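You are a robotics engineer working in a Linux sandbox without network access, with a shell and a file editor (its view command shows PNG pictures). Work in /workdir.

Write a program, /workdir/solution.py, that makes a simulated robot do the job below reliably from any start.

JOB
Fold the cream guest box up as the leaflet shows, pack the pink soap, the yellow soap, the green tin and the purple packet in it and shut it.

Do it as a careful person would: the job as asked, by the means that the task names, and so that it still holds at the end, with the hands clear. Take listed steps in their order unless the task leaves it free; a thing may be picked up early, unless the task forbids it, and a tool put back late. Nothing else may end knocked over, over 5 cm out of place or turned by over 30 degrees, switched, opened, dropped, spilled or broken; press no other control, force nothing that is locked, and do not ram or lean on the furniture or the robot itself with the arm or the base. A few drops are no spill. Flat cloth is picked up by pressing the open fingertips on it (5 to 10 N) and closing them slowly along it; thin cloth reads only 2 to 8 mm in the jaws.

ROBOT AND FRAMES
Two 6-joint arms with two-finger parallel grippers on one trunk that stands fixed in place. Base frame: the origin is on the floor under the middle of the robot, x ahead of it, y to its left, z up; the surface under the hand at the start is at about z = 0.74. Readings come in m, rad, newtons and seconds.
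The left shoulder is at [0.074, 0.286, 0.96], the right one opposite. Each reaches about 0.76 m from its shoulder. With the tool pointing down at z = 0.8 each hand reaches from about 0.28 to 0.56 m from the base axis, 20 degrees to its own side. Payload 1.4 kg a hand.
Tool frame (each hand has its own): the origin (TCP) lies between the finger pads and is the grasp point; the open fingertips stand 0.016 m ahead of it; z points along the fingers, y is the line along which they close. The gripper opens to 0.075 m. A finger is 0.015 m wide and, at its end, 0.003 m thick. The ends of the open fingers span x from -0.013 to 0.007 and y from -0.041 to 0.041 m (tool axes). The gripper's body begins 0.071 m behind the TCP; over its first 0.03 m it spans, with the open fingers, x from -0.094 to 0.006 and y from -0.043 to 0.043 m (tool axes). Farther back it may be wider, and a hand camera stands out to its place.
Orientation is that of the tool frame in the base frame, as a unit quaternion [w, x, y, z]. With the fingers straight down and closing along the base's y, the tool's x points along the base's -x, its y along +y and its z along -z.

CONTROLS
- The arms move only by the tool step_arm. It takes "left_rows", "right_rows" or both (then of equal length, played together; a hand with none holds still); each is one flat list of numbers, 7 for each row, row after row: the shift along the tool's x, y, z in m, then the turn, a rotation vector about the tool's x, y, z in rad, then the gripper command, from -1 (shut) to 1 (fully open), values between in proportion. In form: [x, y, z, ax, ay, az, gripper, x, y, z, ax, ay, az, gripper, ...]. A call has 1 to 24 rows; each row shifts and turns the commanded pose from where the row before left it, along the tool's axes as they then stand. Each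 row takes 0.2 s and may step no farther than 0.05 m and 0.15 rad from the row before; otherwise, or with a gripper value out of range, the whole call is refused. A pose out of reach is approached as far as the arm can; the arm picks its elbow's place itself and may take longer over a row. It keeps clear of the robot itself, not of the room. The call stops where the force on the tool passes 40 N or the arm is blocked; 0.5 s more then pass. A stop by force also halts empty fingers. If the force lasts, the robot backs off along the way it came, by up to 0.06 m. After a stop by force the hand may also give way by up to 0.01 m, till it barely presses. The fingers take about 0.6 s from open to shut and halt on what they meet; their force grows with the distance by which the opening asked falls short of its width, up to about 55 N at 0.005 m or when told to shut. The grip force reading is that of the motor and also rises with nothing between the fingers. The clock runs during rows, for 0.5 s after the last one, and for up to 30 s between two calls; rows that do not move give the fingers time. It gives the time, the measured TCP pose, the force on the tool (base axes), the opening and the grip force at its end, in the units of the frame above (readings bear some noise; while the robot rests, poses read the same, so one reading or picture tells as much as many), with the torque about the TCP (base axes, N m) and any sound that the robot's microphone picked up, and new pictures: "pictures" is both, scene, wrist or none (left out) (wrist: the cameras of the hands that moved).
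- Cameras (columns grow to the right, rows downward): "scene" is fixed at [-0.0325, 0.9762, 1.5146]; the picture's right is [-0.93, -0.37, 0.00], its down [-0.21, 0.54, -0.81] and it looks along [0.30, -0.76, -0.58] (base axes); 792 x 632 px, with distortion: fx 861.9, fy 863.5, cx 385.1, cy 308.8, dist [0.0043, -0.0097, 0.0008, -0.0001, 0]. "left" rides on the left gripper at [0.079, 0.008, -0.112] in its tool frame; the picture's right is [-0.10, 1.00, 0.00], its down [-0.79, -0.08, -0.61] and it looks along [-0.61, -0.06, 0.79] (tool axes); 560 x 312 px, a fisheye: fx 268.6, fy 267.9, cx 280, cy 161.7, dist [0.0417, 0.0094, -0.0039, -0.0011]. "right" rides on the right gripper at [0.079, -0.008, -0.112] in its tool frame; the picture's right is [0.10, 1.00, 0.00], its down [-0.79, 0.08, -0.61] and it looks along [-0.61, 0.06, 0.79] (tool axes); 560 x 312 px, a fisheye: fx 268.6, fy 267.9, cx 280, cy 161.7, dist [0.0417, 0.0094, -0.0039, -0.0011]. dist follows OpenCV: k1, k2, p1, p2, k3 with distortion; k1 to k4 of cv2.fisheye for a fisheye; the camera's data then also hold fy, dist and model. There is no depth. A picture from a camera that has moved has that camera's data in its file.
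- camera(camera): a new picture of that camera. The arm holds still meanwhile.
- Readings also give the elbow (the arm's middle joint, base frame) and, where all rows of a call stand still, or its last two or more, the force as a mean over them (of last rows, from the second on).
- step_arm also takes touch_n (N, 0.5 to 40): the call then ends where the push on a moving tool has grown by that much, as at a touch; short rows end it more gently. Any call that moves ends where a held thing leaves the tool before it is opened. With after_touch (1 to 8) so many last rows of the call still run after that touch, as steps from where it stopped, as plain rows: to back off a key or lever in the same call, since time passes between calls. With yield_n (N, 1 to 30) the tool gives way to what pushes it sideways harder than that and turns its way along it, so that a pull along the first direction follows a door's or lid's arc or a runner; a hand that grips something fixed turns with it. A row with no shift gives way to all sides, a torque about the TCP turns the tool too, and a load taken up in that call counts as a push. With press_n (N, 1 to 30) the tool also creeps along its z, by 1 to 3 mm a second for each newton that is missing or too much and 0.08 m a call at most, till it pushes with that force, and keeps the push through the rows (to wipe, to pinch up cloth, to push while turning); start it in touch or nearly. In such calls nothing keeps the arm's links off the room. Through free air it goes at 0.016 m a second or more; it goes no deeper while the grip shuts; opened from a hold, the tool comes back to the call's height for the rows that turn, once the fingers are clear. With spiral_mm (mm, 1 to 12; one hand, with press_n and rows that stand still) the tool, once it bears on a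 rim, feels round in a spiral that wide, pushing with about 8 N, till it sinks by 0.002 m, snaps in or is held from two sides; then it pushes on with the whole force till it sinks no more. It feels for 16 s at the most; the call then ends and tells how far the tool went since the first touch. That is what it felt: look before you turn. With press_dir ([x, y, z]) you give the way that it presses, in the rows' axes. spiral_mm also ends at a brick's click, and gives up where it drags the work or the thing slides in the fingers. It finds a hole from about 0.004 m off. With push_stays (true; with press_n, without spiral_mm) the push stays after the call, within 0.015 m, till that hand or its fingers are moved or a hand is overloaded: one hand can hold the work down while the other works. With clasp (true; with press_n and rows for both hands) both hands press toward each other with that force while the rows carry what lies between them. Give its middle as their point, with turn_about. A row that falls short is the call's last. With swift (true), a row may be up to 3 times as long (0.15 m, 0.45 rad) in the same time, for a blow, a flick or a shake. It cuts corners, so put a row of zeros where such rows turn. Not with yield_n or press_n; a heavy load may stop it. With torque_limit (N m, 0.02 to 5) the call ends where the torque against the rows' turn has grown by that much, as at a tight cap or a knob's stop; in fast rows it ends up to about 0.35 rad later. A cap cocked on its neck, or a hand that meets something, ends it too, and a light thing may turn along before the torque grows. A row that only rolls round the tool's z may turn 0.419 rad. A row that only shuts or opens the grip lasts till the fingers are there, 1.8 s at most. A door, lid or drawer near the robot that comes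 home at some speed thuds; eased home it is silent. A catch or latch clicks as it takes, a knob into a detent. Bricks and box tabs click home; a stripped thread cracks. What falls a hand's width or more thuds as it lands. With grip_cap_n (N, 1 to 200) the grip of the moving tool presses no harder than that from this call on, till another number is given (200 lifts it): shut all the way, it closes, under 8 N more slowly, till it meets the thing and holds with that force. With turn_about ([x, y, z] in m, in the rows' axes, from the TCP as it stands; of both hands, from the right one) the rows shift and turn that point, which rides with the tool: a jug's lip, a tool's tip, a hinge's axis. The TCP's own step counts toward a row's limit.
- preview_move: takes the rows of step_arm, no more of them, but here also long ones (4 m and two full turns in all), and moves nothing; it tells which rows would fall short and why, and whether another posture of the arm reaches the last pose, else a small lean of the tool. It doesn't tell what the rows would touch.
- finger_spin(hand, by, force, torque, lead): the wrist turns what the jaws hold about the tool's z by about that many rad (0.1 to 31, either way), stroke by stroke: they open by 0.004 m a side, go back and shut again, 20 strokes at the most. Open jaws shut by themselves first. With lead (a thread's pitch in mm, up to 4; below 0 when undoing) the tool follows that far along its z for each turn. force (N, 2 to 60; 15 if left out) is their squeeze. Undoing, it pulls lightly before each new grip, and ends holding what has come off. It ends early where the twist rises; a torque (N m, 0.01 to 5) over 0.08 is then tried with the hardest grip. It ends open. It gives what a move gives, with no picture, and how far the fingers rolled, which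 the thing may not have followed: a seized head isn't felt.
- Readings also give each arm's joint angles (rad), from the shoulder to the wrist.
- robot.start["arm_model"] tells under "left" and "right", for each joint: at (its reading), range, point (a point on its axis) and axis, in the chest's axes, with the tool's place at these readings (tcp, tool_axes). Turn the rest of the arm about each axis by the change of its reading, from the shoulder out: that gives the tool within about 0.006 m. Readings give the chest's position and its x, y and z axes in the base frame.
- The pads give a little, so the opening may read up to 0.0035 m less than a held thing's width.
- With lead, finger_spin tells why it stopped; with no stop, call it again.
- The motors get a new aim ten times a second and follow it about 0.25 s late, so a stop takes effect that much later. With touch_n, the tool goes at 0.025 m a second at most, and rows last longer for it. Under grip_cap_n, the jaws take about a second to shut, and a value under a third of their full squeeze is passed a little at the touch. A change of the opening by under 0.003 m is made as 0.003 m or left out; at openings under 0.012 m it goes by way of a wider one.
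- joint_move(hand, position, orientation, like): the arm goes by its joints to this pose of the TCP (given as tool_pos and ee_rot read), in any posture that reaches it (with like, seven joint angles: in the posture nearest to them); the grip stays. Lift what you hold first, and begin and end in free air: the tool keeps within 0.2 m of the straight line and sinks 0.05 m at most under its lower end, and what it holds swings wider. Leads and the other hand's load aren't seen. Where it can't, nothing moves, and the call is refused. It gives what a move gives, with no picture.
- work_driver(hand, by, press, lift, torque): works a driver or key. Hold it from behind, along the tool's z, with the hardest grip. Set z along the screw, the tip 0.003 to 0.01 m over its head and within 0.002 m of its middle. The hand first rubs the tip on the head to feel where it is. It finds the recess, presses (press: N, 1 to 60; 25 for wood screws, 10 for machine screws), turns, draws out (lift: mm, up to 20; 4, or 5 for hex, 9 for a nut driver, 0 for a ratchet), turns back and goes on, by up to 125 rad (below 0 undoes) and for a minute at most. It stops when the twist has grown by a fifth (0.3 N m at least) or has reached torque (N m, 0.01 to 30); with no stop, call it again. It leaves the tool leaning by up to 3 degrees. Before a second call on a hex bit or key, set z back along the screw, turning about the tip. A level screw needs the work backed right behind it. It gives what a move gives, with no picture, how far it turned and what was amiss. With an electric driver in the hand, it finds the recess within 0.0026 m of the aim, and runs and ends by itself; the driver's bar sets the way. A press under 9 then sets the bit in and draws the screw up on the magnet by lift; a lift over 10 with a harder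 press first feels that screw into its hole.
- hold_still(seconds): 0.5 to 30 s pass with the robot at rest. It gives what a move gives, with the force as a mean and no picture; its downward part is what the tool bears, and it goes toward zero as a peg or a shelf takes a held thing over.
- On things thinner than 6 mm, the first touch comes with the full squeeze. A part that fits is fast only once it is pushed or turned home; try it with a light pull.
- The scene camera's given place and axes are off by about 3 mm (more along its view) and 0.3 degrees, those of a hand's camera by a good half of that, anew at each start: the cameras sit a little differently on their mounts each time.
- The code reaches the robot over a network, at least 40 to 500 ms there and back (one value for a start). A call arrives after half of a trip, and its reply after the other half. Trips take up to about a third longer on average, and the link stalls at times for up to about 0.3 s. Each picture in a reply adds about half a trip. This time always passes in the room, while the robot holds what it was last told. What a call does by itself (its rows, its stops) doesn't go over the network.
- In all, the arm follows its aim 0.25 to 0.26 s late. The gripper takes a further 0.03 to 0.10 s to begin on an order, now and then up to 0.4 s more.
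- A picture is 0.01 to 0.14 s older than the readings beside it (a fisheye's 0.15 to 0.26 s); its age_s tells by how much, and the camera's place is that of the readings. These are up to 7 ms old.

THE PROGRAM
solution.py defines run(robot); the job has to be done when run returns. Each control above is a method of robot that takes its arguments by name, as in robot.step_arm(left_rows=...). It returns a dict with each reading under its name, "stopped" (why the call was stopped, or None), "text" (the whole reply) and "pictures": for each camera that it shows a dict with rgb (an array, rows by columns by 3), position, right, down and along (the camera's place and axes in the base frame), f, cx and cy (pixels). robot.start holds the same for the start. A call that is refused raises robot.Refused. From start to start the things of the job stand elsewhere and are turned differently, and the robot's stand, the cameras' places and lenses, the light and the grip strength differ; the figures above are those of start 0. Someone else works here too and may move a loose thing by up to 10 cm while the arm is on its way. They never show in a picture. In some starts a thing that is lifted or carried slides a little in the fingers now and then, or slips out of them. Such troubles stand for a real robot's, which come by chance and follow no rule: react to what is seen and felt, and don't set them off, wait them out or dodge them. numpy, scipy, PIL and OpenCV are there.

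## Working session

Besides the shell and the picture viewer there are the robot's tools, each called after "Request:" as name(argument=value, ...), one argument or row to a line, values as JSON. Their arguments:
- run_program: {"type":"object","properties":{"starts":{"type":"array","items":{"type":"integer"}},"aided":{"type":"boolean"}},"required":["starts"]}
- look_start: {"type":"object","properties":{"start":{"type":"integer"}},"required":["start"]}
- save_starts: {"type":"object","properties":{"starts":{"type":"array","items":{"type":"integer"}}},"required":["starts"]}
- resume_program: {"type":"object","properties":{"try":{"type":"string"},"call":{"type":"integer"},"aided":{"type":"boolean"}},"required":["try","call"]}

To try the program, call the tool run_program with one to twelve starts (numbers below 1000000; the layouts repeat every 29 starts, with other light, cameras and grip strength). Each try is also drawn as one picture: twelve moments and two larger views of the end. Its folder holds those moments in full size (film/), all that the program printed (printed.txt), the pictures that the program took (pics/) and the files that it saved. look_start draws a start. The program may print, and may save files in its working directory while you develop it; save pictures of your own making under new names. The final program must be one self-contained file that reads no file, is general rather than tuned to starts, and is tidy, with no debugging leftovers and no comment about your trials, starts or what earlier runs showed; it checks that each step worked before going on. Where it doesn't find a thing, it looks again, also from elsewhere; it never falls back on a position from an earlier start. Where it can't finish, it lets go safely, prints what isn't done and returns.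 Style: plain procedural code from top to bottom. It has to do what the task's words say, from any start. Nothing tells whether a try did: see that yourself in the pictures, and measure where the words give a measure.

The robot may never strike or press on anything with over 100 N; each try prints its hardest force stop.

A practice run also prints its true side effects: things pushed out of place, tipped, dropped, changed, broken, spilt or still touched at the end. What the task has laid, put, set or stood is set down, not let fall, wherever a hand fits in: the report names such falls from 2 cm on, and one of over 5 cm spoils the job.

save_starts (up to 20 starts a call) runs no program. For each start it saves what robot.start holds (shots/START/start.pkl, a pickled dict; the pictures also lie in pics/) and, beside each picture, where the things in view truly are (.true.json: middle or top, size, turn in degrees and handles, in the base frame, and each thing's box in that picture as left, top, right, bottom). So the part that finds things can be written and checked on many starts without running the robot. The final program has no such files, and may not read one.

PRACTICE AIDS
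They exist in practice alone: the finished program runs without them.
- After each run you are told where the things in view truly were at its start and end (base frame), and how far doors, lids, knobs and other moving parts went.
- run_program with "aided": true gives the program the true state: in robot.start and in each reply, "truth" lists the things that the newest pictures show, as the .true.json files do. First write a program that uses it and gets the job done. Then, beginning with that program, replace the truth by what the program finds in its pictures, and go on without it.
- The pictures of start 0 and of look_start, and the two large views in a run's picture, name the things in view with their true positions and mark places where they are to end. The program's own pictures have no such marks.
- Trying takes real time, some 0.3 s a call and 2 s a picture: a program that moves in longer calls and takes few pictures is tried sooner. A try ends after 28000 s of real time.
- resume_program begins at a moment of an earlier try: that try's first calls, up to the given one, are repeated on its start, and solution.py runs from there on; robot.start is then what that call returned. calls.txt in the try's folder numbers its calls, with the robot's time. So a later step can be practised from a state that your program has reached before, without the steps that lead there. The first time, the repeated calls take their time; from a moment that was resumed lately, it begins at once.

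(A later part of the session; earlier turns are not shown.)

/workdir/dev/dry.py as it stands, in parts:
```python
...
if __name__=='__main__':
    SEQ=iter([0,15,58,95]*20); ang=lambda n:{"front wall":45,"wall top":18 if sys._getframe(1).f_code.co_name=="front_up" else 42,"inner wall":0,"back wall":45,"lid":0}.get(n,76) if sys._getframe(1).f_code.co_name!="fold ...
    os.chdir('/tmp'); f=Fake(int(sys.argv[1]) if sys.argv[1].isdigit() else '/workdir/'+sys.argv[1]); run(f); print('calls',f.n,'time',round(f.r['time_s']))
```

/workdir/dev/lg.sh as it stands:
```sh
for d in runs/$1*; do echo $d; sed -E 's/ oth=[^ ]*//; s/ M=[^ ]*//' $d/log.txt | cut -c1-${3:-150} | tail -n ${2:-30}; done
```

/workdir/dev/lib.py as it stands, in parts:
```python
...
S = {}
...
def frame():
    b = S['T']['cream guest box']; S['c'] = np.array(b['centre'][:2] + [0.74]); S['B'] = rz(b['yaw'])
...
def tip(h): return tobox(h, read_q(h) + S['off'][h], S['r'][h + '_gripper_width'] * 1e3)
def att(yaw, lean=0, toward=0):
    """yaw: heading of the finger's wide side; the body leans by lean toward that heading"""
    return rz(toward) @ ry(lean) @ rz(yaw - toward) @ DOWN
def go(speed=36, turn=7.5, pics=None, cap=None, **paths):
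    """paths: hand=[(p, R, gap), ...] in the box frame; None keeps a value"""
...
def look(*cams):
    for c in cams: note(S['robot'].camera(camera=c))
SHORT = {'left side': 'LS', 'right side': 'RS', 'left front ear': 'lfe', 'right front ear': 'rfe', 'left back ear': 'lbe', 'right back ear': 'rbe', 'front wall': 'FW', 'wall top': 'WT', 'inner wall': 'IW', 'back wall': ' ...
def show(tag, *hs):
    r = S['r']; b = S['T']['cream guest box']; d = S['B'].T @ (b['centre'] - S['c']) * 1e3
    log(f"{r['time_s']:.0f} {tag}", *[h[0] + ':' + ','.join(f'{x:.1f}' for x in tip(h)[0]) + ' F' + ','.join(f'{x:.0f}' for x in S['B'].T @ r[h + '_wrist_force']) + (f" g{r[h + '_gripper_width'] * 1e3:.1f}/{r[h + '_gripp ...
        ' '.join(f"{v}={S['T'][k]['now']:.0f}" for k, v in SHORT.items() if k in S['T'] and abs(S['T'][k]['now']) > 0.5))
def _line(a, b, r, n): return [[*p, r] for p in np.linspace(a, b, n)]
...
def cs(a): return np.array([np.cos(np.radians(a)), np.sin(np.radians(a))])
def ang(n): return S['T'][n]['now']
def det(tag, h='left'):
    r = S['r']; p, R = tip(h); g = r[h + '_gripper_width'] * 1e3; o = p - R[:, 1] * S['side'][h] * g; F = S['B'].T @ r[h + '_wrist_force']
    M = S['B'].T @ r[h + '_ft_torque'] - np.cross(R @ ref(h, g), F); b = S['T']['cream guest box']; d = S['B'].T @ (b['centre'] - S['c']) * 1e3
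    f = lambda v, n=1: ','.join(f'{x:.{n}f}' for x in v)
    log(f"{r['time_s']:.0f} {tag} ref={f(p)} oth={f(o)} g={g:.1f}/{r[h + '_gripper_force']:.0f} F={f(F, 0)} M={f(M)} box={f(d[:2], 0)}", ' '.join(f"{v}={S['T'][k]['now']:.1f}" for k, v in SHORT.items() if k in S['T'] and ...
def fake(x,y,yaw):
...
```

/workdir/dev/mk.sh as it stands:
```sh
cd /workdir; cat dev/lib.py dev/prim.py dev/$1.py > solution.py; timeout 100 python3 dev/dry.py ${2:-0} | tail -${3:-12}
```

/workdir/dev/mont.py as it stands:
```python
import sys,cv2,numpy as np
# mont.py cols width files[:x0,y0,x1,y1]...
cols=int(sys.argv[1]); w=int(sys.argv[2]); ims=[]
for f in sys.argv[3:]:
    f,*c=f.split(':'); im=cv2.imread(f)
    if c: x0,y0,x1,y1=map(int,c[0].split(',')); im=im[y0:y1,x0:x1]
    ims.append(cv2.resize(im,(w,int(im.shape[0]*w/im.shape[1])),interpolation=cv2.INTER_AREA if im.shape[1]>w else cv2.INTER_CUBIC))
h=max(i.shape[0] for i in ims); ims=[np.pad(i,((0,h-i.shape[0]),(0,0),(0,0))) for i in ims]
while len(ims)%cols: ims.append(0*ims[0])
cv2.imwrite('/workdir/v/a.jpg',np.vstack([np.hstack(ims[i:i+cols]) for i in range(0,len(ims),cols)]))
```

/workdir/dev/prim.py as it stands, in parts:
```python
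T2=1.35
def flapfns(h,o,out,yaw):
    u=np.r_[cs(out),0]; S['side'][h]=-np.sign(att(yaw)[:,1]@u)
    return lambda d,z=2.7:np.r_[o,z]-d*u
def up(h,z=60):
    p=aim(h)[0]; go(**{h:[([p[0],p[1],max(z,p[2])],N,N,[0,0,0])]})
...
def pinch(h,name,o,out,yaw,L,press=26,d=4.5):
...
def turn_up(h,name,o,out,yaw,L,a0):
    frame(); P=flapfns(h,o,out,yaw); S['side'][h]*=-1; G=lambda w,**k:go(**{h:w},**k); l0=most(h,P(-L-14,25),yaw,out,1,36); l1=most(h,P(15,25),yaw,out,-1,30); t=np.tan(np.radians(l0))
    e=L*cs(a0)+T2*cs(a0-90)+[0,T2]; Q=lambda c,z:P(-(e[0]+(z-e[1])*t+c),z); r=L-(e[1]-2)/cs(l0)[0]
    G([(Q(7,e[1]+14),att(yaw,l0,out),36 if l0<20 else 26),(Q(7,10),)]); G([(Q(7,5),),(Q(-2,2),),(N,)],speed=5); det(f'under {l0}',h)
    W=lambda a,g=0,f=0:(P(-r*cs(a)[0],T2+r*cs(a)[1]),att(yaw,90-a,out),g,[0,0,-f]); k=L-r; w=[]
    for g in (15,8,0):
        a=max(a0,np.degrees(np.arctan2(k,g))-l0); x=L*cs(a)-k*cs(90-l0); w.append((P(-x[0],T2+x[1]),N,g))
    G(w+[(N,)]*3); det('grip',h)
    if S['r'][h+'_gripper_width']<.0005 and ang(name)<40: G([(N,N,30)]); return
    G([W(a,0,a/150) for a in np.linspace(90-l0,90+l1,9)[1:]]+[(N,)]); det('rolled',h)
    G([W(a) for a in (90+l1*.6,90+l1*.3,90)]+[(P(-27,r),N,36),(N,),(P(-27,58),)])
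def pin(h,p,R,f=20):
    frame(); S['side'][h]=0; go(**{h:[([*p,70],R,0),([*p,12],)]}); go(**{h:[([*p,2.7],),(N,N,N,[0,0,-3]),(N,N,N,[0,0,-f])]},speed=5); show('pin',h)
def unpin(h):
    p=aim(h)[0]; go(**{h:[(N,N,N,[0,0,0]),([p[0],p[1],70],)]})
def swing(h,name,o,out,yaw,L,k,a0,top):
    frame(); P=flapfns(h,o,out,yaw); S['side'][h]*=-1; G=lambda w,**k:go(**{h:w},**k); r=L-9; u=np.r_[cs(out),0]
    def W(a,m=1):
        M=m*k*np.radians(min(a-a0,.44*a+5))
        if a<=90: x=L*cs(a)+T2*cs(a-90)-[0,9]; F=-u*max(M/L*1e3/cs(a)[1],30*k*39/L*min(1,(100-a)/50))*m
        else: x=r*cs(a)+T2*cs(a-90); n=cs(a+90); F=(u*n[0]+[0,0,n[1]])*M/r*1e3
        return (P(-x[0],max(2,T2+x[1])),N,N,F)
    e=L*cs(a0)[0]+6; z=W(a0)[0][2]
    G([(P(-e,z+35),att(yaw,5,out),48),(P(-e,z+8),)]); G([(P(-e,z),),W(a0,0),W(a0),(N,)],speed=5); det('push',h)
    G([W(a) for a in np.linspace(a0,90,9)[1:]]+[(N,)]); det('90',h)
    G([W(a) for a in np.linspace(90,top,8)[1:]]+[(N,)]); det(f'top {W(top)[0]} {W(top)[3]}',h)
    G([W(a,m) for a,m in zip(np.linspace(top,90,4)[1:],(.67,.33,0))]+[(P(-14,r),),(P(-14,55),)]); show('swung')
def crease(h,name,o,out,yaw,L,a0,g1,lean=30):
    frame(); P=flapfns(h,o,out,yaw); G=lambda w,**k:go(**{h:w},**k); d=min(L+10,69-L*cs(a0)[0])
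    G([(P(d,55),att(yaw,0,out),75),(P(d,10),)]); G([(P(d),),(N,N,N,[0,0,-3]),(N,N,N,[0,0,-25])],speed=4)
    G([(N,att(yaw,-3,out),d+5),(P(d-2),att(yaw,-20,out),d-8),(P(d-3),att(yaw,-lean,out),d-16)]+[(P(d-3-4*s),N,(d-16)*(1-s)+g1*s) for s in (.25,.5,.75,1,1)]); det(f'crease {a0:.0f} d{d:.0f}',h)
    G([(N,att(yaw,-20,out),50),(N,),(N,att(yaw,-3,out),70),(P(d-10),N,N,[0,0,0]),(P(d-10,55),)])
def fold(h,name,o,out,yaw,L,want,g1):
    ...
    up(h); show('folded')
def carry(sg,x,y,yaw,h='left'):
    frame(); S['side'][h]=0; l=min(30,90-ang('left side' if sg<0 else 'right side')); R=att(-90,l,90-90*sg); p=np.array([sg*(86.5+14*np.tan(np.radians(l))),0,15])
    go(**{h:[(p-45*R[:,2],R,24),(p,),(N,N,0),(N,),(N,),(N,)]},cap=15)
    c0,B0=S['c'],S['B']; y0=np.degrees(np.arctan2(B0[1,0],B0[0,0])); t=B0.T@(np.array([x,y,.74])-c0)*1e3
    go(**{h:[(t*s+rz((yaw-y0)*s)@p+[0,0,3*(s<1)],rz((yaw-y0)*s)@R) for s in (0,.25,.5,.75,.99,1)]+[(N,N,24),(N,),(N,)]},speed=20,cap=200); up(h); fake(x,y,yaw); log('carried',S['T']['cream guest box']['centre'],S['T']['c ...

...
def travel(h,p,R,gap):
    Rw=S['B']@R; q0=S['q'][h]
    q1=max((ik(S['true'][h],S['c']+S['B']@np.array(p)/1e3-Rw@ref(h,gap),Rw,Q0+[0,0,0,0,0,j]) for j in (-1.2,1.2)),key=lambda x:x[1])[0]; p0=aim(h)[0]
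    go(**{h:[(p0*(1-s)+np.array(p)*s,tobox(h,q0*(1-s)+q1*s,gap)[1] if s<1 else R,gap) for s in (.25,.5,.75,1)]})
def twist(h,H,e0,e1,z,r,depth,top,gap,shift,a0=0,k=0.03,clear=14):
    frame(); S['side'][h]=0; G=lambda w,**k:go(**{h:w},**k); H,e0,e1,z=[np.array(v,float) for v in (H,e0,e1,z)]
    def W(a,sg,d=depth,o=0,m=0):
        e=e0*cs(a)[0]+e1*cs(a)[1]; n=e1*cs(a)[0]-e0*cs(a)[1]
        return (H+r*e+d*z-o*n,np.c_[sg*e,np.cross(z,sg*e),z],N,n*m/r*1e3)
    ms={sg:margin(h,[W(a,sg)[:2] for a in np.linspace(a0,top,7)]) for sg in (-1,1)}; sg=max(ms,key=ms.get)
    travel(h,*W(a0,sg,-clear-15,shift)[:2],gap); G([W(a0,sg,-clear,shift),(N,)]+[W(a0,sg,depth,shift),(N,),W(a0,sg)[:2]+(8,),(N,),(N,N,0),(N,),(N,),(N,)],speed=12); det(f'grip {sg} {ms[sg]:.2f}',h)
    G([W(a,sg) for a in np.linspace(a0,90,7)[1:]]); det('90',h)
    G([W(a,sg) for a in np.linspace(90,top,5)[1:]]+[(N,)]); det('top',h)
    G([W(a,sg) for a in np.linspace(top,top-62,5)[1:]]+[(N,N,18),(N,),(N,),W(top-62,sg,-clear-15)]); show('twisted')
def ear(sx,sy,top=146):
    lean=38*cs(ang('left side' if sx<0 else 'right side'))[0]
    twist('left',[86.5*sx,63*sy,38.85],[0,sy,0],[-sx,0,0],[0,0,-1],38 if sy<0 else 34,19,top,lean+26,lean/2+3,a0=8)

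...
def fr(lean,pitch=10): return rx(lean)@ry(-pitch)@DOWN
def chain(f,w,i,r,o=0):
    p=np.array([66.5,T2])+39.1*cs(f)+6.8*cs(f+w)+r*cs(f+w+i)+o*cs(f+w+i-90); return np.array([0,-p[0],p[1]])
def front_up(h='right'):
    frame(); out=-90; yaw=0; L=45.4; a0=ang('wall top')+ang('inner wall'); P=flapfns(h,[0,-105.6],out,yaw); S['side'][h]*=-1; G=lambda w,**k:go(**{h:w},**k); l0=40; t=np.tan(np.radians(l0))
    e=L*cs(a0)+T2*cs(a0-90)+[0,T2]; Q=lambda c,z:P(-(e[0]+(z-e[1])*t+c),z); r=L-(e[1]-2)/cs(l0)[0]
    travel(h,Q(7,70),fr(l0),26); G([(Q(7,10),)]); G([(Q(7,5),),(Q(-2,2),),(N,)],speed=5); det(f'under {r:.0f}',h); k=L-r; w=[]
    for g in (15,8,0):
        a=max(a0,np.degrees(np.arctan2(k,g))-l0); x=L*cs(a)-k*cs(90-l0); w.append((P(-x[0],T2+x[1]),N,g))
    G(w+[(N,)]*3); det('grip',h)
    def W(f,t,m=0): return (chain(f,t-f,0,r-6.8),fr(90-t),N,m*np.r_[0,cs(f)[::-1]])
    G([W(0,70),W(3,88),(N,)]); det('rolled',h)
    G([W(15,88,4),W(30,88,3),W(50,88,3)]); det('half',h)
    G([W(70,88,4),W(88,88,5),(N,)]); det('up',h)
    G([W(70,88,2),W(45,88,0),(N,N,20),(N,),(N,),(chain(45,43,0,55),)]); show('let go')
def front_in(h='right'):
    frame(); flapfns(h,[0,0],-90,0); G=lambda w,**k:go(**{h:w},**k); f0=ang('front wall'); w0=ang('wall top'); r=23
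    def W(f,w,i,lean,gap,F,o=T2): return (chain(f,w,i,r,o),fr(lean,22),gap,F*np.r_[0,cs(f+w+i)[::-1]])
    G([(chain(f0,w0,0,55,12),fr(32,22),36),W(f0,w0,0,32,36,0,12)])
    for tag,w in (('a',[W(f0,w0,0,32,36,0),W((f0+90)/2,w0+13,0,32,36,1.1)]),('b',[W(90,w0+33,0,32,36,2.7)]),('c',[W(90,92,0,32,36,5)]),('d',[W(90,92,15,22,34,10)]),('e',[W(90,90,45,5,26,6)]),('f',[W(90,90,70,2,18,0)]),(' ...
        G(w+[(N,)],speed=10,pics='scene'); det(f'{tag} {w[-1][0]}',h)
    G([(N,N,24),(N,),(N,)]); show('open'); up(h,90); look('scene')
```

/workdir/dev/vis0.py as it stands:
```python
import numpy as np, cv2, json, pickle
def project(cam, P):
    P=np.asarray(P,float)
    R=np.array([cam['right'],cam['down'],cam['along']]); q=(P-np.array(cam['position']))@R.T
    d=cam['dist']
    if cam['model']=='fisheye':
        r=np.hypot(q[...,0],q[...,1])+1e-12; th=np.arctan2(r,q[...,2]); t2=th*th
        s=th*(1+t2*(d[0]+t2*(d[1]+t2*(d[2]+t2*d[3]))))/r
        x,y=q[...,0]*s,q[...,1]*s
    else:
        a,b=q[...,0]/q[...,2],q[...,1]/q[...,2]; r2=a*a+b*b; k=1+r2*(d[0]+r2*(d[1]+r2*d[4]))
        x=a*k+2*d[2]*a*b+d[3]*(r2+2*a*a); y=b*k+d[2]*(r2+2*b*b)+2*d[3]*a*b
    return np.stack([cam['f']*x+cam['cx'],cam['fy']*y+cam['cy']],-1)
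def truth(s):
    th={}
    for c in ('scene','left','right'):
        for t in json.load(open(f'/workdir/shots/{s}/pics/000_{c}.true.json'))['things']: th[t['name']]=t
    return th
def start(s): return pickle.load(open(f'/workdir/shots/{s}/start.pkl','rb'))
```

Request:
resume_program(
  try="037_start0",
  call=56,
  aided=true,
)

```text
start 0: the program ran to its end; ended at 246 s after 42 calls; force stops 0; side effects: guest box is still touched; guest box right back ear is still touched; picture: runs/038_start0/film.png
truly, at the start (base frame, m): cream guest box middle [0.377, 0.099, 0.741], turned -10.0 degrees; pink soap middle [0.31, -0.202, 0.756], turned -114.0 degrees; cream guest box inside top [0.377, 0.101, 0.743], turned -10.0 degrees; yellow soap middle [0.277, -0.279, 0.756], turned -114.0 degrees; green tin middle [0.38, -0.232, 0.755], turned -114.0 degrees; purple packet middle [0.346, -0.309, 0.756], turned -114.0 degrees; cream guest box left front ear middle [0.257, 0.032, 0.741], turned to -0.0 degrees (shut 90.0, open 0.0); cream guest box left side middle [0.272, 0.118, 0.741], turned to 0.0 degrees (shut 90.0, open 0.0); cream guest box front wall middle [0.362, 0.014, 0.741], turned to -0.0 degrees (shut 90.0, open 0.0); cream guest box wall top middle [0.358, -0.008, 0.741], turned to -0.0 degrees (shut 90.0, open 0.0); cream guest box inner wall middle [0.354, -0.03, 0.741], turned to 0.0 degrees (shut 90.0, open 0.0); cherry wood tray middle [0.328, -0.256, 0.746], turned -114.0 degrees; cream guest box left back ear middle [0.287, 0.202, 0.741], turned to 0.0 degrees (shut 90.0, open 0.0); cream guest box back wall middle [0.392, 0.184, 0.741], turned to -0.0 degrees (shut 90.0, open 0.0); cream guest box right front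 ear middle [0.466, -0.005, 0.741], turned to -0.0 degrees (shut 90.0, open 0.0); cream guest box right side middle [0.481, 0.081, 0.741], turned to 0.0 degrees (shut 90.0, open 0.0)
truly, at the end (base frame, m): cream guest box middle [0.383, 0.137, 0.741], turned 2.0 degrees; cream guest box inside top [0.383, 0.139, 0.743], turned 2.0 degrees; yellow soap middle [0.277, -0.279, 0.756], turned -114.0 degrees; green tin middle [0.38, -0.232, 0.755], turned -114.0 degrees; purple packet middle [0.346, -0.309, 0.756], turned -114.0 degrees; cream guest box inner wall middle [0.386, 0.05, 0.798], turned to 6.6 degrees (shut 90.0, open 0.0); cream guest box back wall middle [0.381, 0.224, 0.742], turned to 0.8 degrees (shut 90.0, open 0.0); cream guest box wall top middle [0.386, 0.047, 0.776], turned to 41.5 degrees (shut 90.0, open 0.0); cream guest box left back ear middle [0.309, 0.203, 0.767], turned to 76.5 degrees (shut 90.0, open 0.0); cream guest box left side middle [0.29, 0.134, 0.76], turned to 70.4 degrees (shut 90.0, open 0.0); cream guest box front wall middle [0.386, 0.059, 0.757], turned to 51.9 degrees (shut 90.0, open 0.0); cream guest box right back ear middle [0.446, 0.211, 0.76], turned to 68.3 degrees (shut 90.0, open 0.0); cream guest box right side middle [0.469, 0.14, 0.761], turned to 92.2 degrees (shut 90.0, open 0.0); cream guest box left front ear middle [0.315, 0.066, 0.768], turned to 75.7 degrees (shut 90.0, open 0.0); cream guest box right front ear middle [0.447, 0.075, 0.76], turned to 88.3 degrees (shut 90.0, open 0.0); cream guest box lid middle [0.378, 0.304, 0.743], turned to -0.0 degrees (shut 90.0, open 0.0)
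truly, parts that move: cream guest box left front ear turns from 90 (shut) to 0 (open) degrees: -0 at the start, -0 to 145.1 on the way, 75.7 at the end; cream guest box left side turns from 90 (shut) to 0 (open) degrees: 0 at the start, 0 to 91.3 on the way, 70.4 at the end; cream guest box front wall turns from 90 (shut) to 0 (open) degrees: -0 at the start, -4.7 to 91.9 on the way, 51.9 at the end; cream guest box wall top turns from 90 (shut) to 0 (open) degrees: -0 at the start, -0.1 to 73.6 on the way, 41.5 at the end; cream guest box inner wall turns from 90 (shut) to 0 (open) degrees: 0 at the start, -0.2 to 18.9 on the way, 6.6 at the end; cream guest box left back ear turns from 90 (shut) to 0 (open) degrees: 0 at the start, 0 to 146.3 on the way, 76.5 at the end; cream guest box back wall turns from 90 (shut) to 0 (open) degrees: -0 at the start, -0.2 to 2.6 on the way, 0.8 at the end; cream guest box right front ear turns from 90 (shut) to 0 (open) degrees: -0 at the start, -1 to 146 on the way, 88.3 at the end
```

```bash
cd /workdir && sh dev/lg.sh 038 32 190 | sed -E 's/ (lbe|rbe)=[^ ]*//g'
```

```text
runs/038_start0
159 pin r:69.6,-138.7,5.6 F-1,-1,21 LS=70 rfe=77 FW=-1
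167 grip -1 0.62 ref=-81.4,-101.0,19.1 g=2.0/55 F=-1,-0,-0 box=-0,-1 LS=89.3 RS=74.5 lfe=7.4 rfe=76.5
170 90 ref=-49.6,-65.4,19.7 g=2.0/55 F=3,-3,-2 box=-0,-1 LS=89.6 RS=74.5 lfe=89.0 rfe=76.5 FW=-0.7
173 top ref=-65.3,-35.0,19.3 g=2.0/55 F=1,-2,-1 box=0,0 LS=89.8 RS=74.5 lfe=145.1 rfe=76.5 FW=-1.2 IW=0.7
177 twisted LS=69 RS=74 lfe=76 rfe=76 FW=-1
192 tight 3 ref=-0.2,-99.4,4.6 g=49.6/22 F=-1,-2,26 box=0,1 LS=70.3 RS=74.5 lfe=75.6 rfe=76.4 WT=0.9
195 lift 34 ref=-1.1,-100.3,4.3 g=44.4/0 F=-0,-0,26 box=0,0 LS=70.3 RS=75.4 lfe=75.6 rfe=74.6 WT=5.9
201 pinched LS=70 RS=75 lfe=76 rfe=72 WT=6
206 pin l:1.4,13.6,4.4 F-5,1,26 box [15 -3  1] 3.0 0 LS=70 RS=93 lfe=76 rfe=72 WT=6
213 under 42 ref=1.7,-148.3,2.2 g=27.0/0 F=-1,-1,0 box=0,0 LS=70.3 RS=92.6 lfe=75.6 rfe=72.2 WT=5.9
215 grip ref=0.6,-138.5,27.0 g=2.2/55 F=0,-1,-0 box=0,0 LS=70.3 RS=92.0 lfe=75.6 rfe=72.2 FW=2.3 WT=24.9 IW=14.3
218 rolled ref=0.8,-115.3,42.5 g=2.0/55 F=-5,-5,0 box=0,0 LS=70.3 RS=91.8 lfe=75.6 rfe=72.3 FW=3.0 WT=59.1 IW=18.9
219 half ref=-0.6,-102.6,66.1 g=1.9/54 F=-3,-4,-5 box=0,0 LS=70.3 RS=85.9 lfe=75.6 rfe=74.9 FW=26.0 WT=50.0 IW=11.5 BW=2.6
220 up ref=-1.6,-73.3,82.4 g=2.0/55 F=-2,-6,-1 box=0,1 LS=68.0 RS=87.0 lfe=82.3 rfe=87.6 FW=73.7 WT=19.2 BW=1.3
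223 let go LS=68 RS=90 lfe=76 rfe=85 FW=35 WT=28 IW=7 BW=1
228 a [  0.  -78.9  65.3] ref=-0.5,-84.3,60.6 g=35.7/0 F=-0,-2,0 box=0,0 LS=67.5 RS=90.6 lfe=77.0 rfe=88.0 FW=63.2 WT=32.7 IW=6.6 BW=0.9
230 b [  0.  -41.   55.9] ref=-0.5,-48.4,54.0 g=35.7/0 F=-2,-6,4 box=0,0 LS=68.5 RS=91.0 lfe=110.2 rfe=90.2 FW=90.8 WT=50.5 IW=11.3 BW=0.9
232 c [  0.  -36.7  40.8] ref=0.5,-45.3,47.9 g=35.9/1 F=-3,-6,12 box=0,0 LS=76.2 RS=91.3 lfe=123.2 rfe=112.6 FW=91.9 WT=64.6 IW=13.7 BW=0.9
234 d [  0.  -37.3  34.8] ref=1.8,-45.4,46.4 g=33.3/2 F=-2,-3,15 box=0,0 LS=79.7 RS=91.6 lfe=127.3 rfe=114.2 FW=91.9 WT=69.4 IW=13.7 BW=0.9
237 e [  0.  -42.5  25.1] ref=3.9,-47.0,45.8 g=25.7/0 F=-3,-0,11 box=0,0 LS=81.2 RS=91.9 lfe=128.2 rfe=100.8 FW=91.2 WT=71.7 IW=13.7 BW=0.9
240 f [  0.  -50.6  19.3] ref=1.0,-45.8,44.8 g=17.2/1 F=-3,-3,7 box=0,0 LS=81.7 RS=92.0 lfe=128.1 rfe=90.9 FW=90.8 WT=72.7 IW=13.6 BW=0.9
241 g [  0.  -58.3  17.5] ref=2.5,-49.6,45.0 g=6.6/1 F=-2,-0,10 box=0,0 LS=81.6 RS=92.0 lfe=125.1 rfe=89.6 FW=90.2 WT=73.6 IW=12.1 BW=0.8
243 open LS=82 RS=92 lfe=124 rfe=92 FW=91 WT=73 IW=12 BW=1
```

```bash
cd /workdir && ls runs/038_start0/pics | grep png && cd runs/038_start0/pics && python3 /workdir/dev/mont.py 3 440 $(ls *scene.png | sed -n '1p;2p;3p;4p;6p;9p' | sed 's/$/:190,230,450,440/')
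```

```text
081_scene.png
117_scene.png
119_scene.png
120_scene.png
121_scene.png
122_scene.png
123_scene.png
124_scene.png
125_scene.png
128_scene.png
```

View /workdir/v/a.jpg

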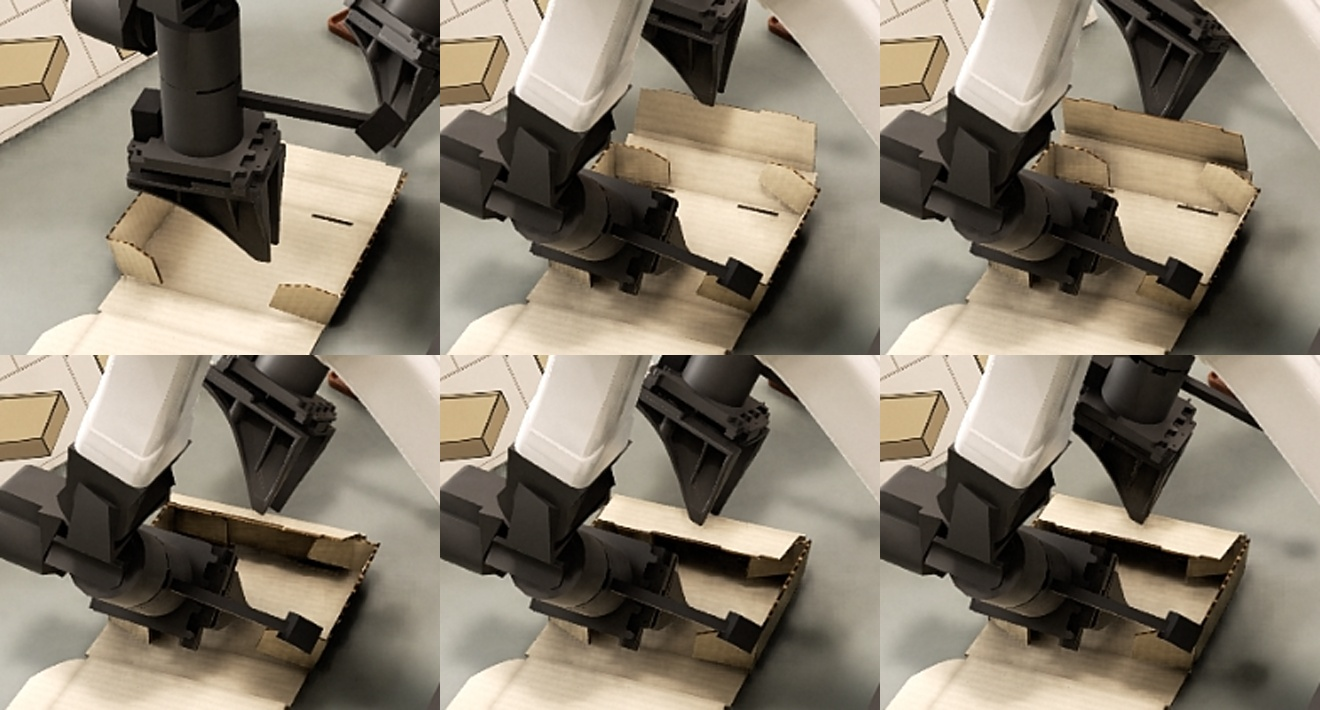

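```bash
cd /workdir && python3 - <<'E'
s=open('dev/prim.py').read()
i=s.index('def swing'); j=s.index('def carry')
s=s[:i]+'''def swing(h,name,o,out,yaw,L,k,a0,top):
    frame(); P=flapfns(h,o,out,yaw); S['side'][h]*=-1; G=lambda w,**k:go(**{h:w},**k); r=L-9; u=np.r_[cs(out),0]
    def W(a,m=1):
        M=m*k*np.radians(min(a-a0,.44*a+5))
        if a<=90: x=L*cs(a)+T2*cs(a-90)-[0,9]; F=-u*max(M/L*1e3/cs(a)[1],20*k*39/L*min(1,(70-a)/30))*m
        else: x=r*cs(a)+T2*cs(a-90); n=cs(a+90); F=(u*n[0]+[0,0,n[1]])*M/r*1e3
        return (P(-x[0],max(2,T2+x[1])),N,N,F)
    e=L*cs(a0)[0]+8; z=W(a0)[0][2]
    travel(h,P(-e,65),att(yaw,5,out),50); G([(N,),(P(-e,z+8),)],speed=20); G([(P(-e,z),),W(a0,0),W(a0),(N,)],speed=5)
    G([W(a) for a in np.linspace(a0,90,9)[1:]]+[(N,)]); det('90',h)
    G([W(a) for a in np.linspace(90,top,8)[1:]]+[(N,)]); p,_,_,F=W(top); det(f'top {p} {F}',h)
    for i in range(3):
        dz=tip(h)[0][2]-p[2]
        if dz<1: break
        F=F-[0,0,min(dz,4)]; G([(N,N,N,F),(N,)]); det('more',h)
    G([W(a,m) for a,m in zip(np.linspace(top,90,4)[1:],(.67,.33,0))]+[(P(-14,r),),(P(-14,60),)]); show('swung')
'''+s[j:]
s=s.replace("go(**{h:[(p-45*R[:,2],R,24),(p,),(N,N,0),(N,),(N,),(N,)]},cap=15)","travel(h,p-50*R[:,2],R,34); go(**{h:[(N,),(p,),(N,N,0),(N,),(N,),(N,)]},speed=14)").replace(",speed=20,cap=200",",speed=20")
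i=s.index('def front_in')
s=s[:i]+'''def front_in(h='right'):
    frame(); flapfns(h,[0,0],-90,0); G=lambda w,**k:go(**{h:w},**k); f0=ang('front wall'); w0=ang('wall top')+ang('inner wall'); r=25
    def W(f,w,i,lean,gap,mf,mw,o=T2):
        p=chain(f,w,i,r,o); a=p-[0,-66.5,T2]; b=p-chain(f,0,0,-6.8)
        F=np.linalg.solve([[a[2],-a[1]],[b[2],-b[1]]],[mf,mw]) if mf else mw/30*cs(f+w+i)[::-1]
        return (p,fr(lean,22),gap,np.r_[0,F])
    G([(chain(f0,w0,0,55,12),fr(32,22),36),W(f0,w0,0,32,36,0,0,12)])
    for tag,w in (('b',[W(f0,w0,0,32,36,0,0),W((f0+90)/2,w0+8,0,32,36,0,60),W(88,55,12,32,36,0,110)]),('c',[W(89,80,15,32,36,230,200)]),('d',[W(89,90,25,20,34,200,250)]),('e',[W(89,90,50,5,26,150,200)]),('f',[W(90,90,70,1,18,0,0)]),('g',[W(90,90,90,0,6,0,0)])):
        G(w+[(N,)],speed=10,pics='scene' if tag in 'ceg' else None); det(f'{tag} {w[-1][0][1:]} {w[-1][3][1:]}',h)
    G([(N,N,24),(N,),(N,)]); show('open'); up(h,90); look('scene')
'''
s=s.replace("G([W(15,88,4),W(30,88,3),W(50,88,3)]); det('half',h)\n    G([W(70,88,4),W(88,88,5),(N,)])","G([W(15,88,6),W(30,88,6),W(50,88,6),W(70,88,6),W(88,88,7),(N,)])").replace("; det('rolled',h)\n    G([W(15","\n    G([W(15")
s=s.replace("; det(f'grip {sg} {ms[sg]:.2f}',h)","").replace("G([W(a,sg) for a in np.linspace(a0,90,7)[1:]]); det('90',h)\n    G([W(a,sg) for a in np.linspace(90,top,5)[1:]]+[(N,)])","G([W(a,sg) for a in np.linspace(a0,top,11)[1:]]+[(N,)])").replace("; show('twisted')","")
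open('dev/prim.py','w').write(s)
s=open('dev/lib.py').read()
s=s.replace("""' '.join(f"{v}={S['T'][k]['now']:.0f}" for k, v in SHORT.items() if k in S['T'] and abs(S['T'][k]['now']) > 0.5))""","changed())").replace("""' '.join(f"{v}={S['T'][k]['now']:.1f}" for k, v in SHORT.items() if k in S['T'] and abs(S['T'][k]['now']) > 0.5))""","changed())")
s+='''def changed():
    old = S.setdefault('old', {}); out = []
    for k, v in SHORT.items():
        if k in S['T'] and abs(S['T'][k]['now'] - old.get(k, 0)) > 1.4: old[k] = S['T'][k]['now']; out.append(f'{v}={old[k]:.0f}')
    return ' '.join(out)
'''
open('dev/lib.py','w').write(s)
E
cat > dev/e7.py <<'E'
def main(robot):
    A=('left','left side',[-86.5,0],180,-90,39.3); B=('left','right side',[86.5,0],0,-90,39.3)
    for i in range(3):
        if ang('left side')<9: pinch(*A); up('left',35)
    turn_up(*A,ang('left side')); carry(-1,.375,.15,0)
    travel('right',[-50,-260,120],att(-15,46,-115),0); pin('right',[-50,-138],att(-15,46,-115),18)
    swing(*A,.16,ang('left side'),152)
    for i in range(3):
        if ang('right side')<12: pinch(*B); up('left',35)
    swing(*B,.16,ang('right side'),152)
    ear(1,-1,130); ear(1,1,135); ear(-1,1,135); unpin('right')
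    pin('right',[70,-138],att(15,48,-85),18); ear(-1,-1,130); unpin('right'); travel('right',[0,-330,150],att(0),30)
    travel('left',[-15,-100,70],att(0),50)
    for i in range(3):
        if ang('wall top')<5: pinch('left','wall top',[-15,-105.6],-90,0,45.4); up('left',70); show('pinched')
    pin('left',[-20,15],att(0,25,90),22); front_up(); look('scene'); front_in()
E
sed -i 's/.get(n,76)/.get(n,5 if sys._getframe(1).f_code.co_name=="main" else 76)/' dev/dry.py; sh dev/mk.sh e7; sh dev/mk.sh e7 7
```

```text
q [array([  9.,  44., 116.,  23.,  76.,   5.]), array([46., 55., 52., 69., 95., 47.])] apart 98
q [array([  9.,  44., 116.,  23.,  76.,   5.]), array([ 50.,  50.,  62.,  58., 106.,  50.])] apart 63
calls 106 time 257
call 22 arms,shelfL,shelfR,tableL,tableR [ 67.8   5.3 178.   46.8 251. ] [array([-137.5,    0. ,   10. ]), array([-203.6, -250.4,  195.1])]
q [array([  9.,  43., 118.,  21.,  76.,   8.]), array([48., 51., 59., 61., 96., 48.])] apart 86
q [array([  9.,  43., 118.,  21.,  76.,   8.]), array([ 53.,  47.,  67.,  52., 107.,  51.])] apart 53
calls 106 time 259
```

Request:
run_program(
  starts=[0,6],
  aided=true,
)

```text
start 0: the program ran to its end; ended at 201 s after 74 calls; force stops 2, the hardest at 48 N; side effects: none; picture: runs/039_start0/film.png
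truly, at the start (base frame, m): cream guest box middle [0.377, 0.099, 0.741], turned -10.0 degrees; pink soap middle [0.31, -0.202, 0.756], turned -114.0 degrees; cream guest box inside top [0.377, 0.101, 0.743], turned -10.0 degrees; yellow soap middle [0.277, -0.279, 0.756], turned -114.0 degrees; green tin middle [0.38, -0.232, 0.755], turned -114.0 degrees; purple packet middle [0.346, -0.309, 0.756], turned -114.0 degrees; cream guest box left front ear middle [0.257, 0.032, 0.741], turned to -0.0 degrees (shut 90.0, open 0.0); cream guest box left side middle [0.272, 0.118, 0.741], turned to 0.0 degrees (shut 90.0, open 0.0); cream guest box front wall middle [0.362, 0.014, 0.741], turned to -0.0 degrees (shut 90.0, open 0.0); cream guest box wall top middle [0.358, -0.008, 0.741], turned to -0.0 degrees (shut 90.0, open 0.0); cream guest box inner wall middle [0.354, -0.03, 0.741], turned to 0.0 degrees (shut 90.0, open 0.0); cherry wood tray middle [0.328, -0.256, 0.746], turned -114.0 degrees; cream guest box left back ear middle [0.287, 0.202, 0.741], turned to 0.0 degrees (shut 90.0, open 0.0); cream guest box back wall middle [0.392, 0.184, 0.741], turned to -0.0 degrees (shut 90.0, open 0.0); cream guest box right front ear middle [0.466, -0.005, 0.741], turned to -0.0 degrees (shut 90.0, open 0.0); cream guest box right side middle [0.481, 0.081, 0.741], turned to 0.0 degrees (shut 90.0, open 0.0)
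truly, at the end (base frame, m): cream guest box middle [0.23, 0.166, 0.742], turned 81.0 degrees; pink soap middle [0.31, -0.202, 0.756], turned -114.0 degrees; cream guest box inside top [0.229, 0.166, 0.743], turned 81.0 degrees; yellow soap middle [0.277, -0.279, 0.756], turned -114.0 degrees; green tin middle [0.38, -0.232, 0.755], turned -114.0 degrees; purple packet middle [0.346, -0.309, 0.756], turned -114.0 degrees; cream guest box left back ear middle [0.15, 0.11, 0.764], turned to 70.1 degrees (shut 90.0, open 0.0); cream guest box left side middle [0.216, 0.078, 0.761], turned to 82.8 degrees (shut 90.0, open 0.0); cream guest box back wall middle [0.145, 0.179, 0.742], turned to -0.8 degrees (shut 90.0, open 0.0); cream guest box right side middle [0.245, 0.254, 0.762], turned to 82.4 degrees (shut 90.0, open 0.0); cream guest box front wall middle [0.316, 0.152, 0.742], turned to 0.2 degrees (shut 90.0, open 0.0); cream guest box right front ear middle [0.313, 0.22, 0.764], turned to 66.1 degrees (shut 90.0, open 0.0); cream guest box left front ear middle [0.303, 0.064, 0.761], turned to -0.2 degrees (shut 90.0, open 0.0); cream guest box wall top middle [0.338, 0.148, 0.742], turned to 6.3 degrees (shut 90.0, open 0.0); cream guest box inner wall middle [0.36, 0.145, 0.744], turned to -1.1 degrees (shut 90.0, open 0.0); cream guest box lid middle [0.065, 0.192, 0.74], turned to -0.3 degrees (shut 90.0, open 0.0)
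truly, parts that move: cream guest box left front ear turns from 90 (shut) to 0 (open) degrees: -0 at the start, -19.9 to 47.3 on the way, -0.2 at the end; cream guest box left side turns from 90 (shut) to 0 (open) degrees: 0 at the start, 0 to 145.8 on the way, 82.8 at the end; cream guest box front wall turns from 90 (shut) to 0 (open) degrees: -0 at the start, -2.1 to 0.7 on the way, 0.2 at the end; cream guest box wall top turns from 90 (shut) to 0 (open) degrees: -0 at the start, -0.1 to 24.9 on the way, 6.3 at the end; cream guest box inner wall turns from 90 (shut) to 0 (open) degrees: 0 at the start, -1.1 to 13.9 on the way, -1.1 at the end; cream guest box left back ear turns from 90 (shut) to 0 (open) degrees: 0 at the start, -20.2 to 134.6 on the way, 70.1 at the end; cream guest box back wall turns from 90 (shut) to 0 (open) degrees: -0 at the start, -0.8 to 0.5 on the way, -0.8 at the end; cream guest box right front ear turns from 90 (shut) to 0 (open) degrees: -0 at the start, -16.2 to 126.9 on the way, 66.1 at the end

start 6: the program ran to its end; ended at 188 s after 74 calls; force stops 2, the hardest at 44 N; side effects: guest box inner is still touched; picture: runs/039_start6/film.png
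truly, at the start (base frame, m): cream guest box middle [0.41, 0.105, 0.741], turned 7.0 degrees; pink soap middle [0.299, -0.165, 0.756], turned -81.0 degrees; cream guest box inside top [0.409, 0.107, 0.743], turned 7.0 degrees; yellow soap middle [0.313, -0.248, 0.756], turned -81.0 degrees; green tin middle [0.374, -0.153, 0.755], turned -81.0 degrees; purple packet middle [0.388, -0.236, 0.756], turned -81.0 degrees; cream guest box left side middle [0.304, 0.093, 0.741], turned to 0.0 degrees (shut 90.0, open 0.0); cream guest box left front ear middle [0.315, 0.006, 0.741], turned to -0.0 degrees (shut 90.0, open 0.0); cream guest box left back ear middle [0.294, 0.178, 0.741], turned to 0.0 degrees (shut 90.0, open 0.0); cream guest box front wall middle [0.42, 0.02, 0.741], turned to -0.0 degrees (shut 90.0, open 0.0); cream guest box wall top middle [0.422, -0.003, 0.741], turned to -0.0 degrees (shut 90.0, open 0.0); cream guest box inner wall middle [0.425, -0.025, 0.741], turned to 0.0 degrees (shut 90.0, open 0.0); cream guest box back wall middle [0.399, 0.191, 0.741], turned to -0.0 degrees (shut 90.0, open 0.0); cherry wood tray middle [0.343, -0.2, 0.746], turned -81.0 degrees; cream guest box left lid wing middle [0.294, 0.262, 0.741], turned to 0.0 degrees (shut 90.0, open 0.0); cream guest box lid middle [0.39, 0.271, 0.741], turned to 0.0 degrees (shut 90.0, open 0.0)
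truly, at the end (base frame, m): cream guest box middle [0.114, 0.21, 0.728], turned 90.0 degrees; pink soap middle [0.299, -0.165, 0.756], turned -81.0 degrees; yellow soap middle [0.313, -0.248, 0.756], turned -81.0 degrees; green tin middle [0.374, -0.153, 0.755], turned -81.0 degrees; purple packet middle [0.388, -0.236, 0.756], turned -81.0 degrees; cream guest box front wall middle [0.199, 0.211, 0.744], turned to -4.6 degrees (shut 90.0, open 0.0); cream guest box wall top middle [0.221, 0.211, 0.747], turned to -0.8 degrees (shut 90.0, open 0.0); cream guest box inner wall middle [0.244, 0.211, 0.751], turned to 4.9 degrees (shut 90.0, open 0.0); cream guest box right front ear middle [0.179, 0.293, 0.771], turned to 65.6 degrees (shut 90.0, open 0.0); cream guest box left front ear middle [0.196, 0.12, 0.764], turned to 4.9 degrees (shut 90.0, open 0.0); cream guest box left side middle [0.111, 0.118, 0.746], turned to 72.0 degrees (shut 90.0, open 0.0); cream guest box right side middle [0.11, 0.309, 0.743], turned to 49.9 degrees (shut 90.0, open 0.0); cherry wood tray middle [0.343, -0.2, 0.746], turned -81.0 degrees; cream guest box left back ear middle [0.04, 0.137, 0.738], turned to 69.0 degrees (shut 90.0, open 0.0); cream guest box back wall middle [0.03, 0.21, 0.71], turned to -1.6 degrees (shut 90.0, open 0.0); cream guest box lid middle [-0.049, 0.209, 0.69], turned to -1.1 degrees (shut 90.0, open 0.0)
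truly, parts that move: cream guest box left side turns from 90 (shut) to 0 (open) degrees: 0 at the start, 0 to 144.3 on the way, 72 at the end; cream guest box left front ear turns from 90 (shut) to 0 (open) degrees: -0 at the start, -16.2 to 50.5 on the way, 4.9 at the end; cream guest box left back ear turns from 90 (shut) to 0 (open) degrees: 0 at the start, -16.4 to 135.4 on the way, 69 at the end; cream guest box front wall turns from 90 (shut) to 0 (open) degrees: -0 at the start, -5.5 to 2.4 on the way, -4.6 at the end; cream guest box wall top turns from 90 (shut) to 0 (open) degrees: -0 at the start, -2.1 to 4 on the way, -0.8 at the end; cream guest box inner wall turns from 90 (shut) to 0 (open) degrees: 0 at the start, -0.2 to 5.8 on the way, 4.9 at the end; cream guest box back wall turns from 90 (shut) to 0 (open) degrees: -0 at the start, -1.7 to 0.3 on the way, -1.6 at the end; cream guest box left lid wing turns from 90 (shut) to 0 (open) degrees: 0 at the start, 0 to 0 on the way, 0 at the end
```

```bash
cd /workdir && sh dev/lg.sh 039 45 150
```

```text
runs/039_start0
9 tight 1 ref=-80.8,1.0,3.4 g=43.9/22 F=-2,1,28 box=0,0 
12 lift 34 ref=-82.1,-0.4,5.1 g=41.1/7 F=-4,2,26 box=0,0 LS=43
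22 under 14 ref=-119.9,0.3,1.4 g=36.0/0 F=-1,0,-0 box=1,0 LS=19
24 grip ref=-91.4,-0.7,31.2 g=4.1/17 F=-1,1,1 box=10,-1 LS=62
27 rolled ref=-69.0,-0.1,29.3 g=3.1/12 F=-1,0,2 box=9,-1 LS=112
carried [0.378, 0.146, 0.742] 0.0
   !! ["right hand out of reach, approached as far as the arm can: row 11 (row 11: the arm would meet the robot's body; short by 0.011 m and 0.035 rad
48 pin r:-47.9,-139.9,2.6 F-1,-4,20 LS=58
56 90 ref=-87.6,0.1,30.6 g=50.2/2 F=-2,0,-0 box=1,0 LS=89
58 top [-60.4  -0.   16.8] [ 3.1 -0.  -5.8] ref=-64.0,0.6,21.6 g=50.3/1 F=-3,-1,8 box=1,0 LS=138 lfe=-4 lbe=-4
60 more ref=-63.2,0.3,20.8 g=50.3/2 F=-3,0,11 box=1,0 LS=140 lfe=-8 lbe=-8
61 more ref=-62.6,-0.1,19.4 g=50.3/1 F=-6,1,17 box=1,0 LS=144 lfe=-14 lbe=-14
62 more ref=-61.9,-0.2,18.9 g=50.2/0 F=-4,1,17 box=1,0 LS=146 lfe=-20 lbe=-20
65 swung LS=83 lfe=-7 lbe=-7
73 tight 0 ref=80.0,-0.4,3.8 g=43.2/16 F=3,0,27 box=0,0 
76 lift 34 ref=79.1,1.6,3.0 g=41.0/4 F=2,1,25 box=0,0 RS=43
90 90 ref=94.3,3.6,32.2 g=49.6/2 F=5,1,-1 box=-4,1 RS=71 WT=2 IW=2
92 top [60.4  0.  16.8] [-3.1  0.  -5.8] ref=61.7,5.2,21.0 g=49.5/0 F=4,-0,7 box=-4,2 RS=138 rfe=-3 rbe=-3 WT=-0 IW=0
93 more ref=61.3,5.1,20.0 g=49.5/0 F=5,-1,11 box=-4,2 RS=140 rfe=-7 rbe=-7
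95 more ref=60.6,5.3,19.7 g=49.5/1 F=4,1,13 box=-4,2 RS=142 rfe=-12 rbe=-12
96 more ref=60.1,5.1,19.2 g=49.5/1 F=2,1,14 box=-4,2 RS=144 rfe=-16 rbe=-16
98 swung box [-4  2  2] 2.0 0 RS=82 rfe=-4 rbe=-4
113 top ref=58.7,-42.9,18.2 g=2.0/55 F=2,-3,3 box=0,0 RS=90 rfe=127 FW=-2
131 top ref=60.5,37.1,16.9 g=2.0/55 F=1,-0,0 box=0,0 rfe=66 rbe=133
149 top ref=-61.1,37.0,17.7 g=2.0/54 F=1,-2,2 box=-1,0 LS=90 RS=83 lbe=135 rbe=70
   !! ['stopped in row 7 (right hand): the force on the tool passed its limit at 42 N (the readings are from after the stop); the commanded pose is no
160 pin r:-42.8,-170.2,19.3 F2,0,-1 LS=83 lbe=70 FW=-0
173 top ref=-58.2,-37.3,15.5 g=2.0/54 F=0,-1,0 box=-137,36 LS=90 lfe=47
192 tight 0 ref=-14.4,-99.0,2.6 g=48.5/12 F=-0,-3,27 box=0,0 LS=83 lfe=-0
   !! ["left hand out of reach, approached as far as the arm can: row 9 (row 9: the arm would meet the robot's body; short by 0.004 m and 0.017 rad)"]
   !! ['stopped in row 2 (left hand): the force on the tool passed its limit at 48 N (the readings are from after the stop); the commanded pose is now
198 pinched WT=6
LIMIT left [-20.  15.  70.] -0.05 [ 45. -25. 167.  21. 104. 121.]
LIMIT left [-20.  15.  12.] -0.06 [ 45.   2. 174. -13. 104. 121.]
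   !! ["left hand out of reach, approached as far as the arm can: row 5 (row 5: the arm would meet the robot's body; short by 0.021 m and 0.017 rad)"]
LIMIT left [-20.   15.    2.7] -0.03 [ 45.   6. 171. -12. 104. 120.]
   !! ["left hand out of reach, approached as far as the arm can: row 3 (row 3: the arm would meet the robot's body; short by 0.005 m and 0.0 rad)"]
ERR stopped
runs/039_start6
8 tight 0 ref=-80.8,1.3,3.8 g=43.2/20 F=-1,0,27 box=0,0 
10 lift 34 ref=-81.6,0.4,5.8 g=40.7/7 F=-3,2,27 box=0,0 LS=42
19 under 36 ref=-116.0,0.2,1.6 g=26.3/0 F=-0,-0,1 box=0,0 LS=18
21 grip ref=-101.0,-0.1,25.8 g=3.2/24 F=-0,0,-1 box=9,-0 LS=42
25 rolled ref=-69.4,0.7,30.1 g=2.5/19 F=-1,1,1 box=8,-1 LS=113
carried [0.382, 0.148, 0.742] 2.0
   !! ["right hand out of reach, approached as far as the arm can: row 10 (row 10: the arm would meet the robot's body; short by 0.006 m and 0.017 rad
43 pin r:-48.6,-136.5,4.5 F-0,1,16 LS=57
50 90 ref=-85.4,0.1,31.3 g=50.4/1 F=-2,-0,-1 box=3,-2 LS=87
52 top [-60.4  -0.   16.8] [ 3.1 -0.  -5.8] ref=-51.8,-1.1,22.3 g=50.0/1 F=-4,1,8 box=13,-6 LS=138 lfe=-3 lbe=-3
53 more ref=-51.1,-1.6,21.7 g=50.0/1 F=-2,2,10 box=13,-6 LS=140 lfe=-6 lbe=-6
54 more ref=-50.3,-1.5,20.9 g=50.0/0 F=-1,2,14 box=13,-6 LS=142 lfe=-11 lbe=-11
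55 more ref=-49.8,-1.7,20.1 g=50.0/0 F=-2,2,17 box=13,-6 LS=144 lfe=-16 lbe=-16
57 swung box [13 -6  2] -3.0 0 LS=80 lfe=-4 lbe=-4
64 tight 2 ref=80.0,0.3,4.4 g=43.9/20 F=4,-0,26 box=-1,-0 
66 lift 34 ref=79.9,2.4,3.9 g=41.0/6 F=4,-1,25 box=-1,-0 RS=43
78 90 ref=95.2,12.5,33.5 g=49.7/2 F=5,4,-0 box=-16,4 RS=50 FW=2 WT=4 IW=4
81 top [60.4  0.  16.8] [-3.1  0.  -5.8] ref=70.3,9.4,16.4 g=49.7/2 F=4,3,3 box=-17,6 RS=91 FW=0 WT=-0 IW=0
82 swung box [-18   6   2] 4.0 0 RS=48
LIMIT left [ 94.6 -60.1  65. ] -9 [22. 79. 15. 93. 87. 19.]
LIMIT left [ 95.7 -81.5  66.4] -0.05 [21. 64. 42. 78. 87. 63.]
96 top ref=56.8,-39.0,25.0 g=2.2/51 F=0,-1,4 box=0,0 RS=91 rfe=130
113 top ref=60.4,35.0,26.2 g=2.2/51 F=-2,-2,4 box=0,0 RS=90 rfe=66 rbe=135
130 top ref=-63.6,36.8,19.0 g=2.2/51 F=0,-1,-1 box=-2,1 LS=90 RS=50 lbe=135 rbe=69 FW=-2
   !! ['stopped in row 11 (right hand): the force on the tool passed its limit at 41 N (the readings are from after the stop); the commanded pose is n
140 pin r:-16.1,-170.0,18.4 F1,-1,1 LS=81 lbe=69 FW=-0
153 top ref=-58.0,-38.5,18.9 g=2.2/51 F=1,-0,-1 box=-131,38 LS=90 lfe=50
170 tight 0 ref=-14.6,-97.9,2.7 g=49.0/15 F=-0,-3,26 box=-0,2 LS=80 lfe=4
   !! ["left hand out of reach, approached as far as the arm can: row 10 (row 10: the arm would meet the robot's body; short by 0.008 m and 0.017 rad)
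175 pinched box [22 94  1] 85.0 1 LS=72 IW=6 BW=-2
   !! ["left hand out of reach, approached as far as the arm can: row 5 (row 5: the arm would meet the robot's body; short by 0.018 m and 0.122 rad)"]
   !! ['stopped in row 12 (left hand): the force on the tool passed its limit at 44 N (the readings are from after the stop); the commanded pose is no
186 tight 0 ref=8.8,-35.2,16.9 g=45.4/0 F=1,1,-0 box=9,35 FW=-5
LIMIT left [  7.7 -29.   22.8] -0.19 [ 26. -28. 186.  27.  99. 107.]
   !! ["left hand out of reach, approached as far as the arm can: row 5 (row 5: the arm would meet the robot's body; short by 0.004 m and 0.035 rad)"]
ERR stopped
```

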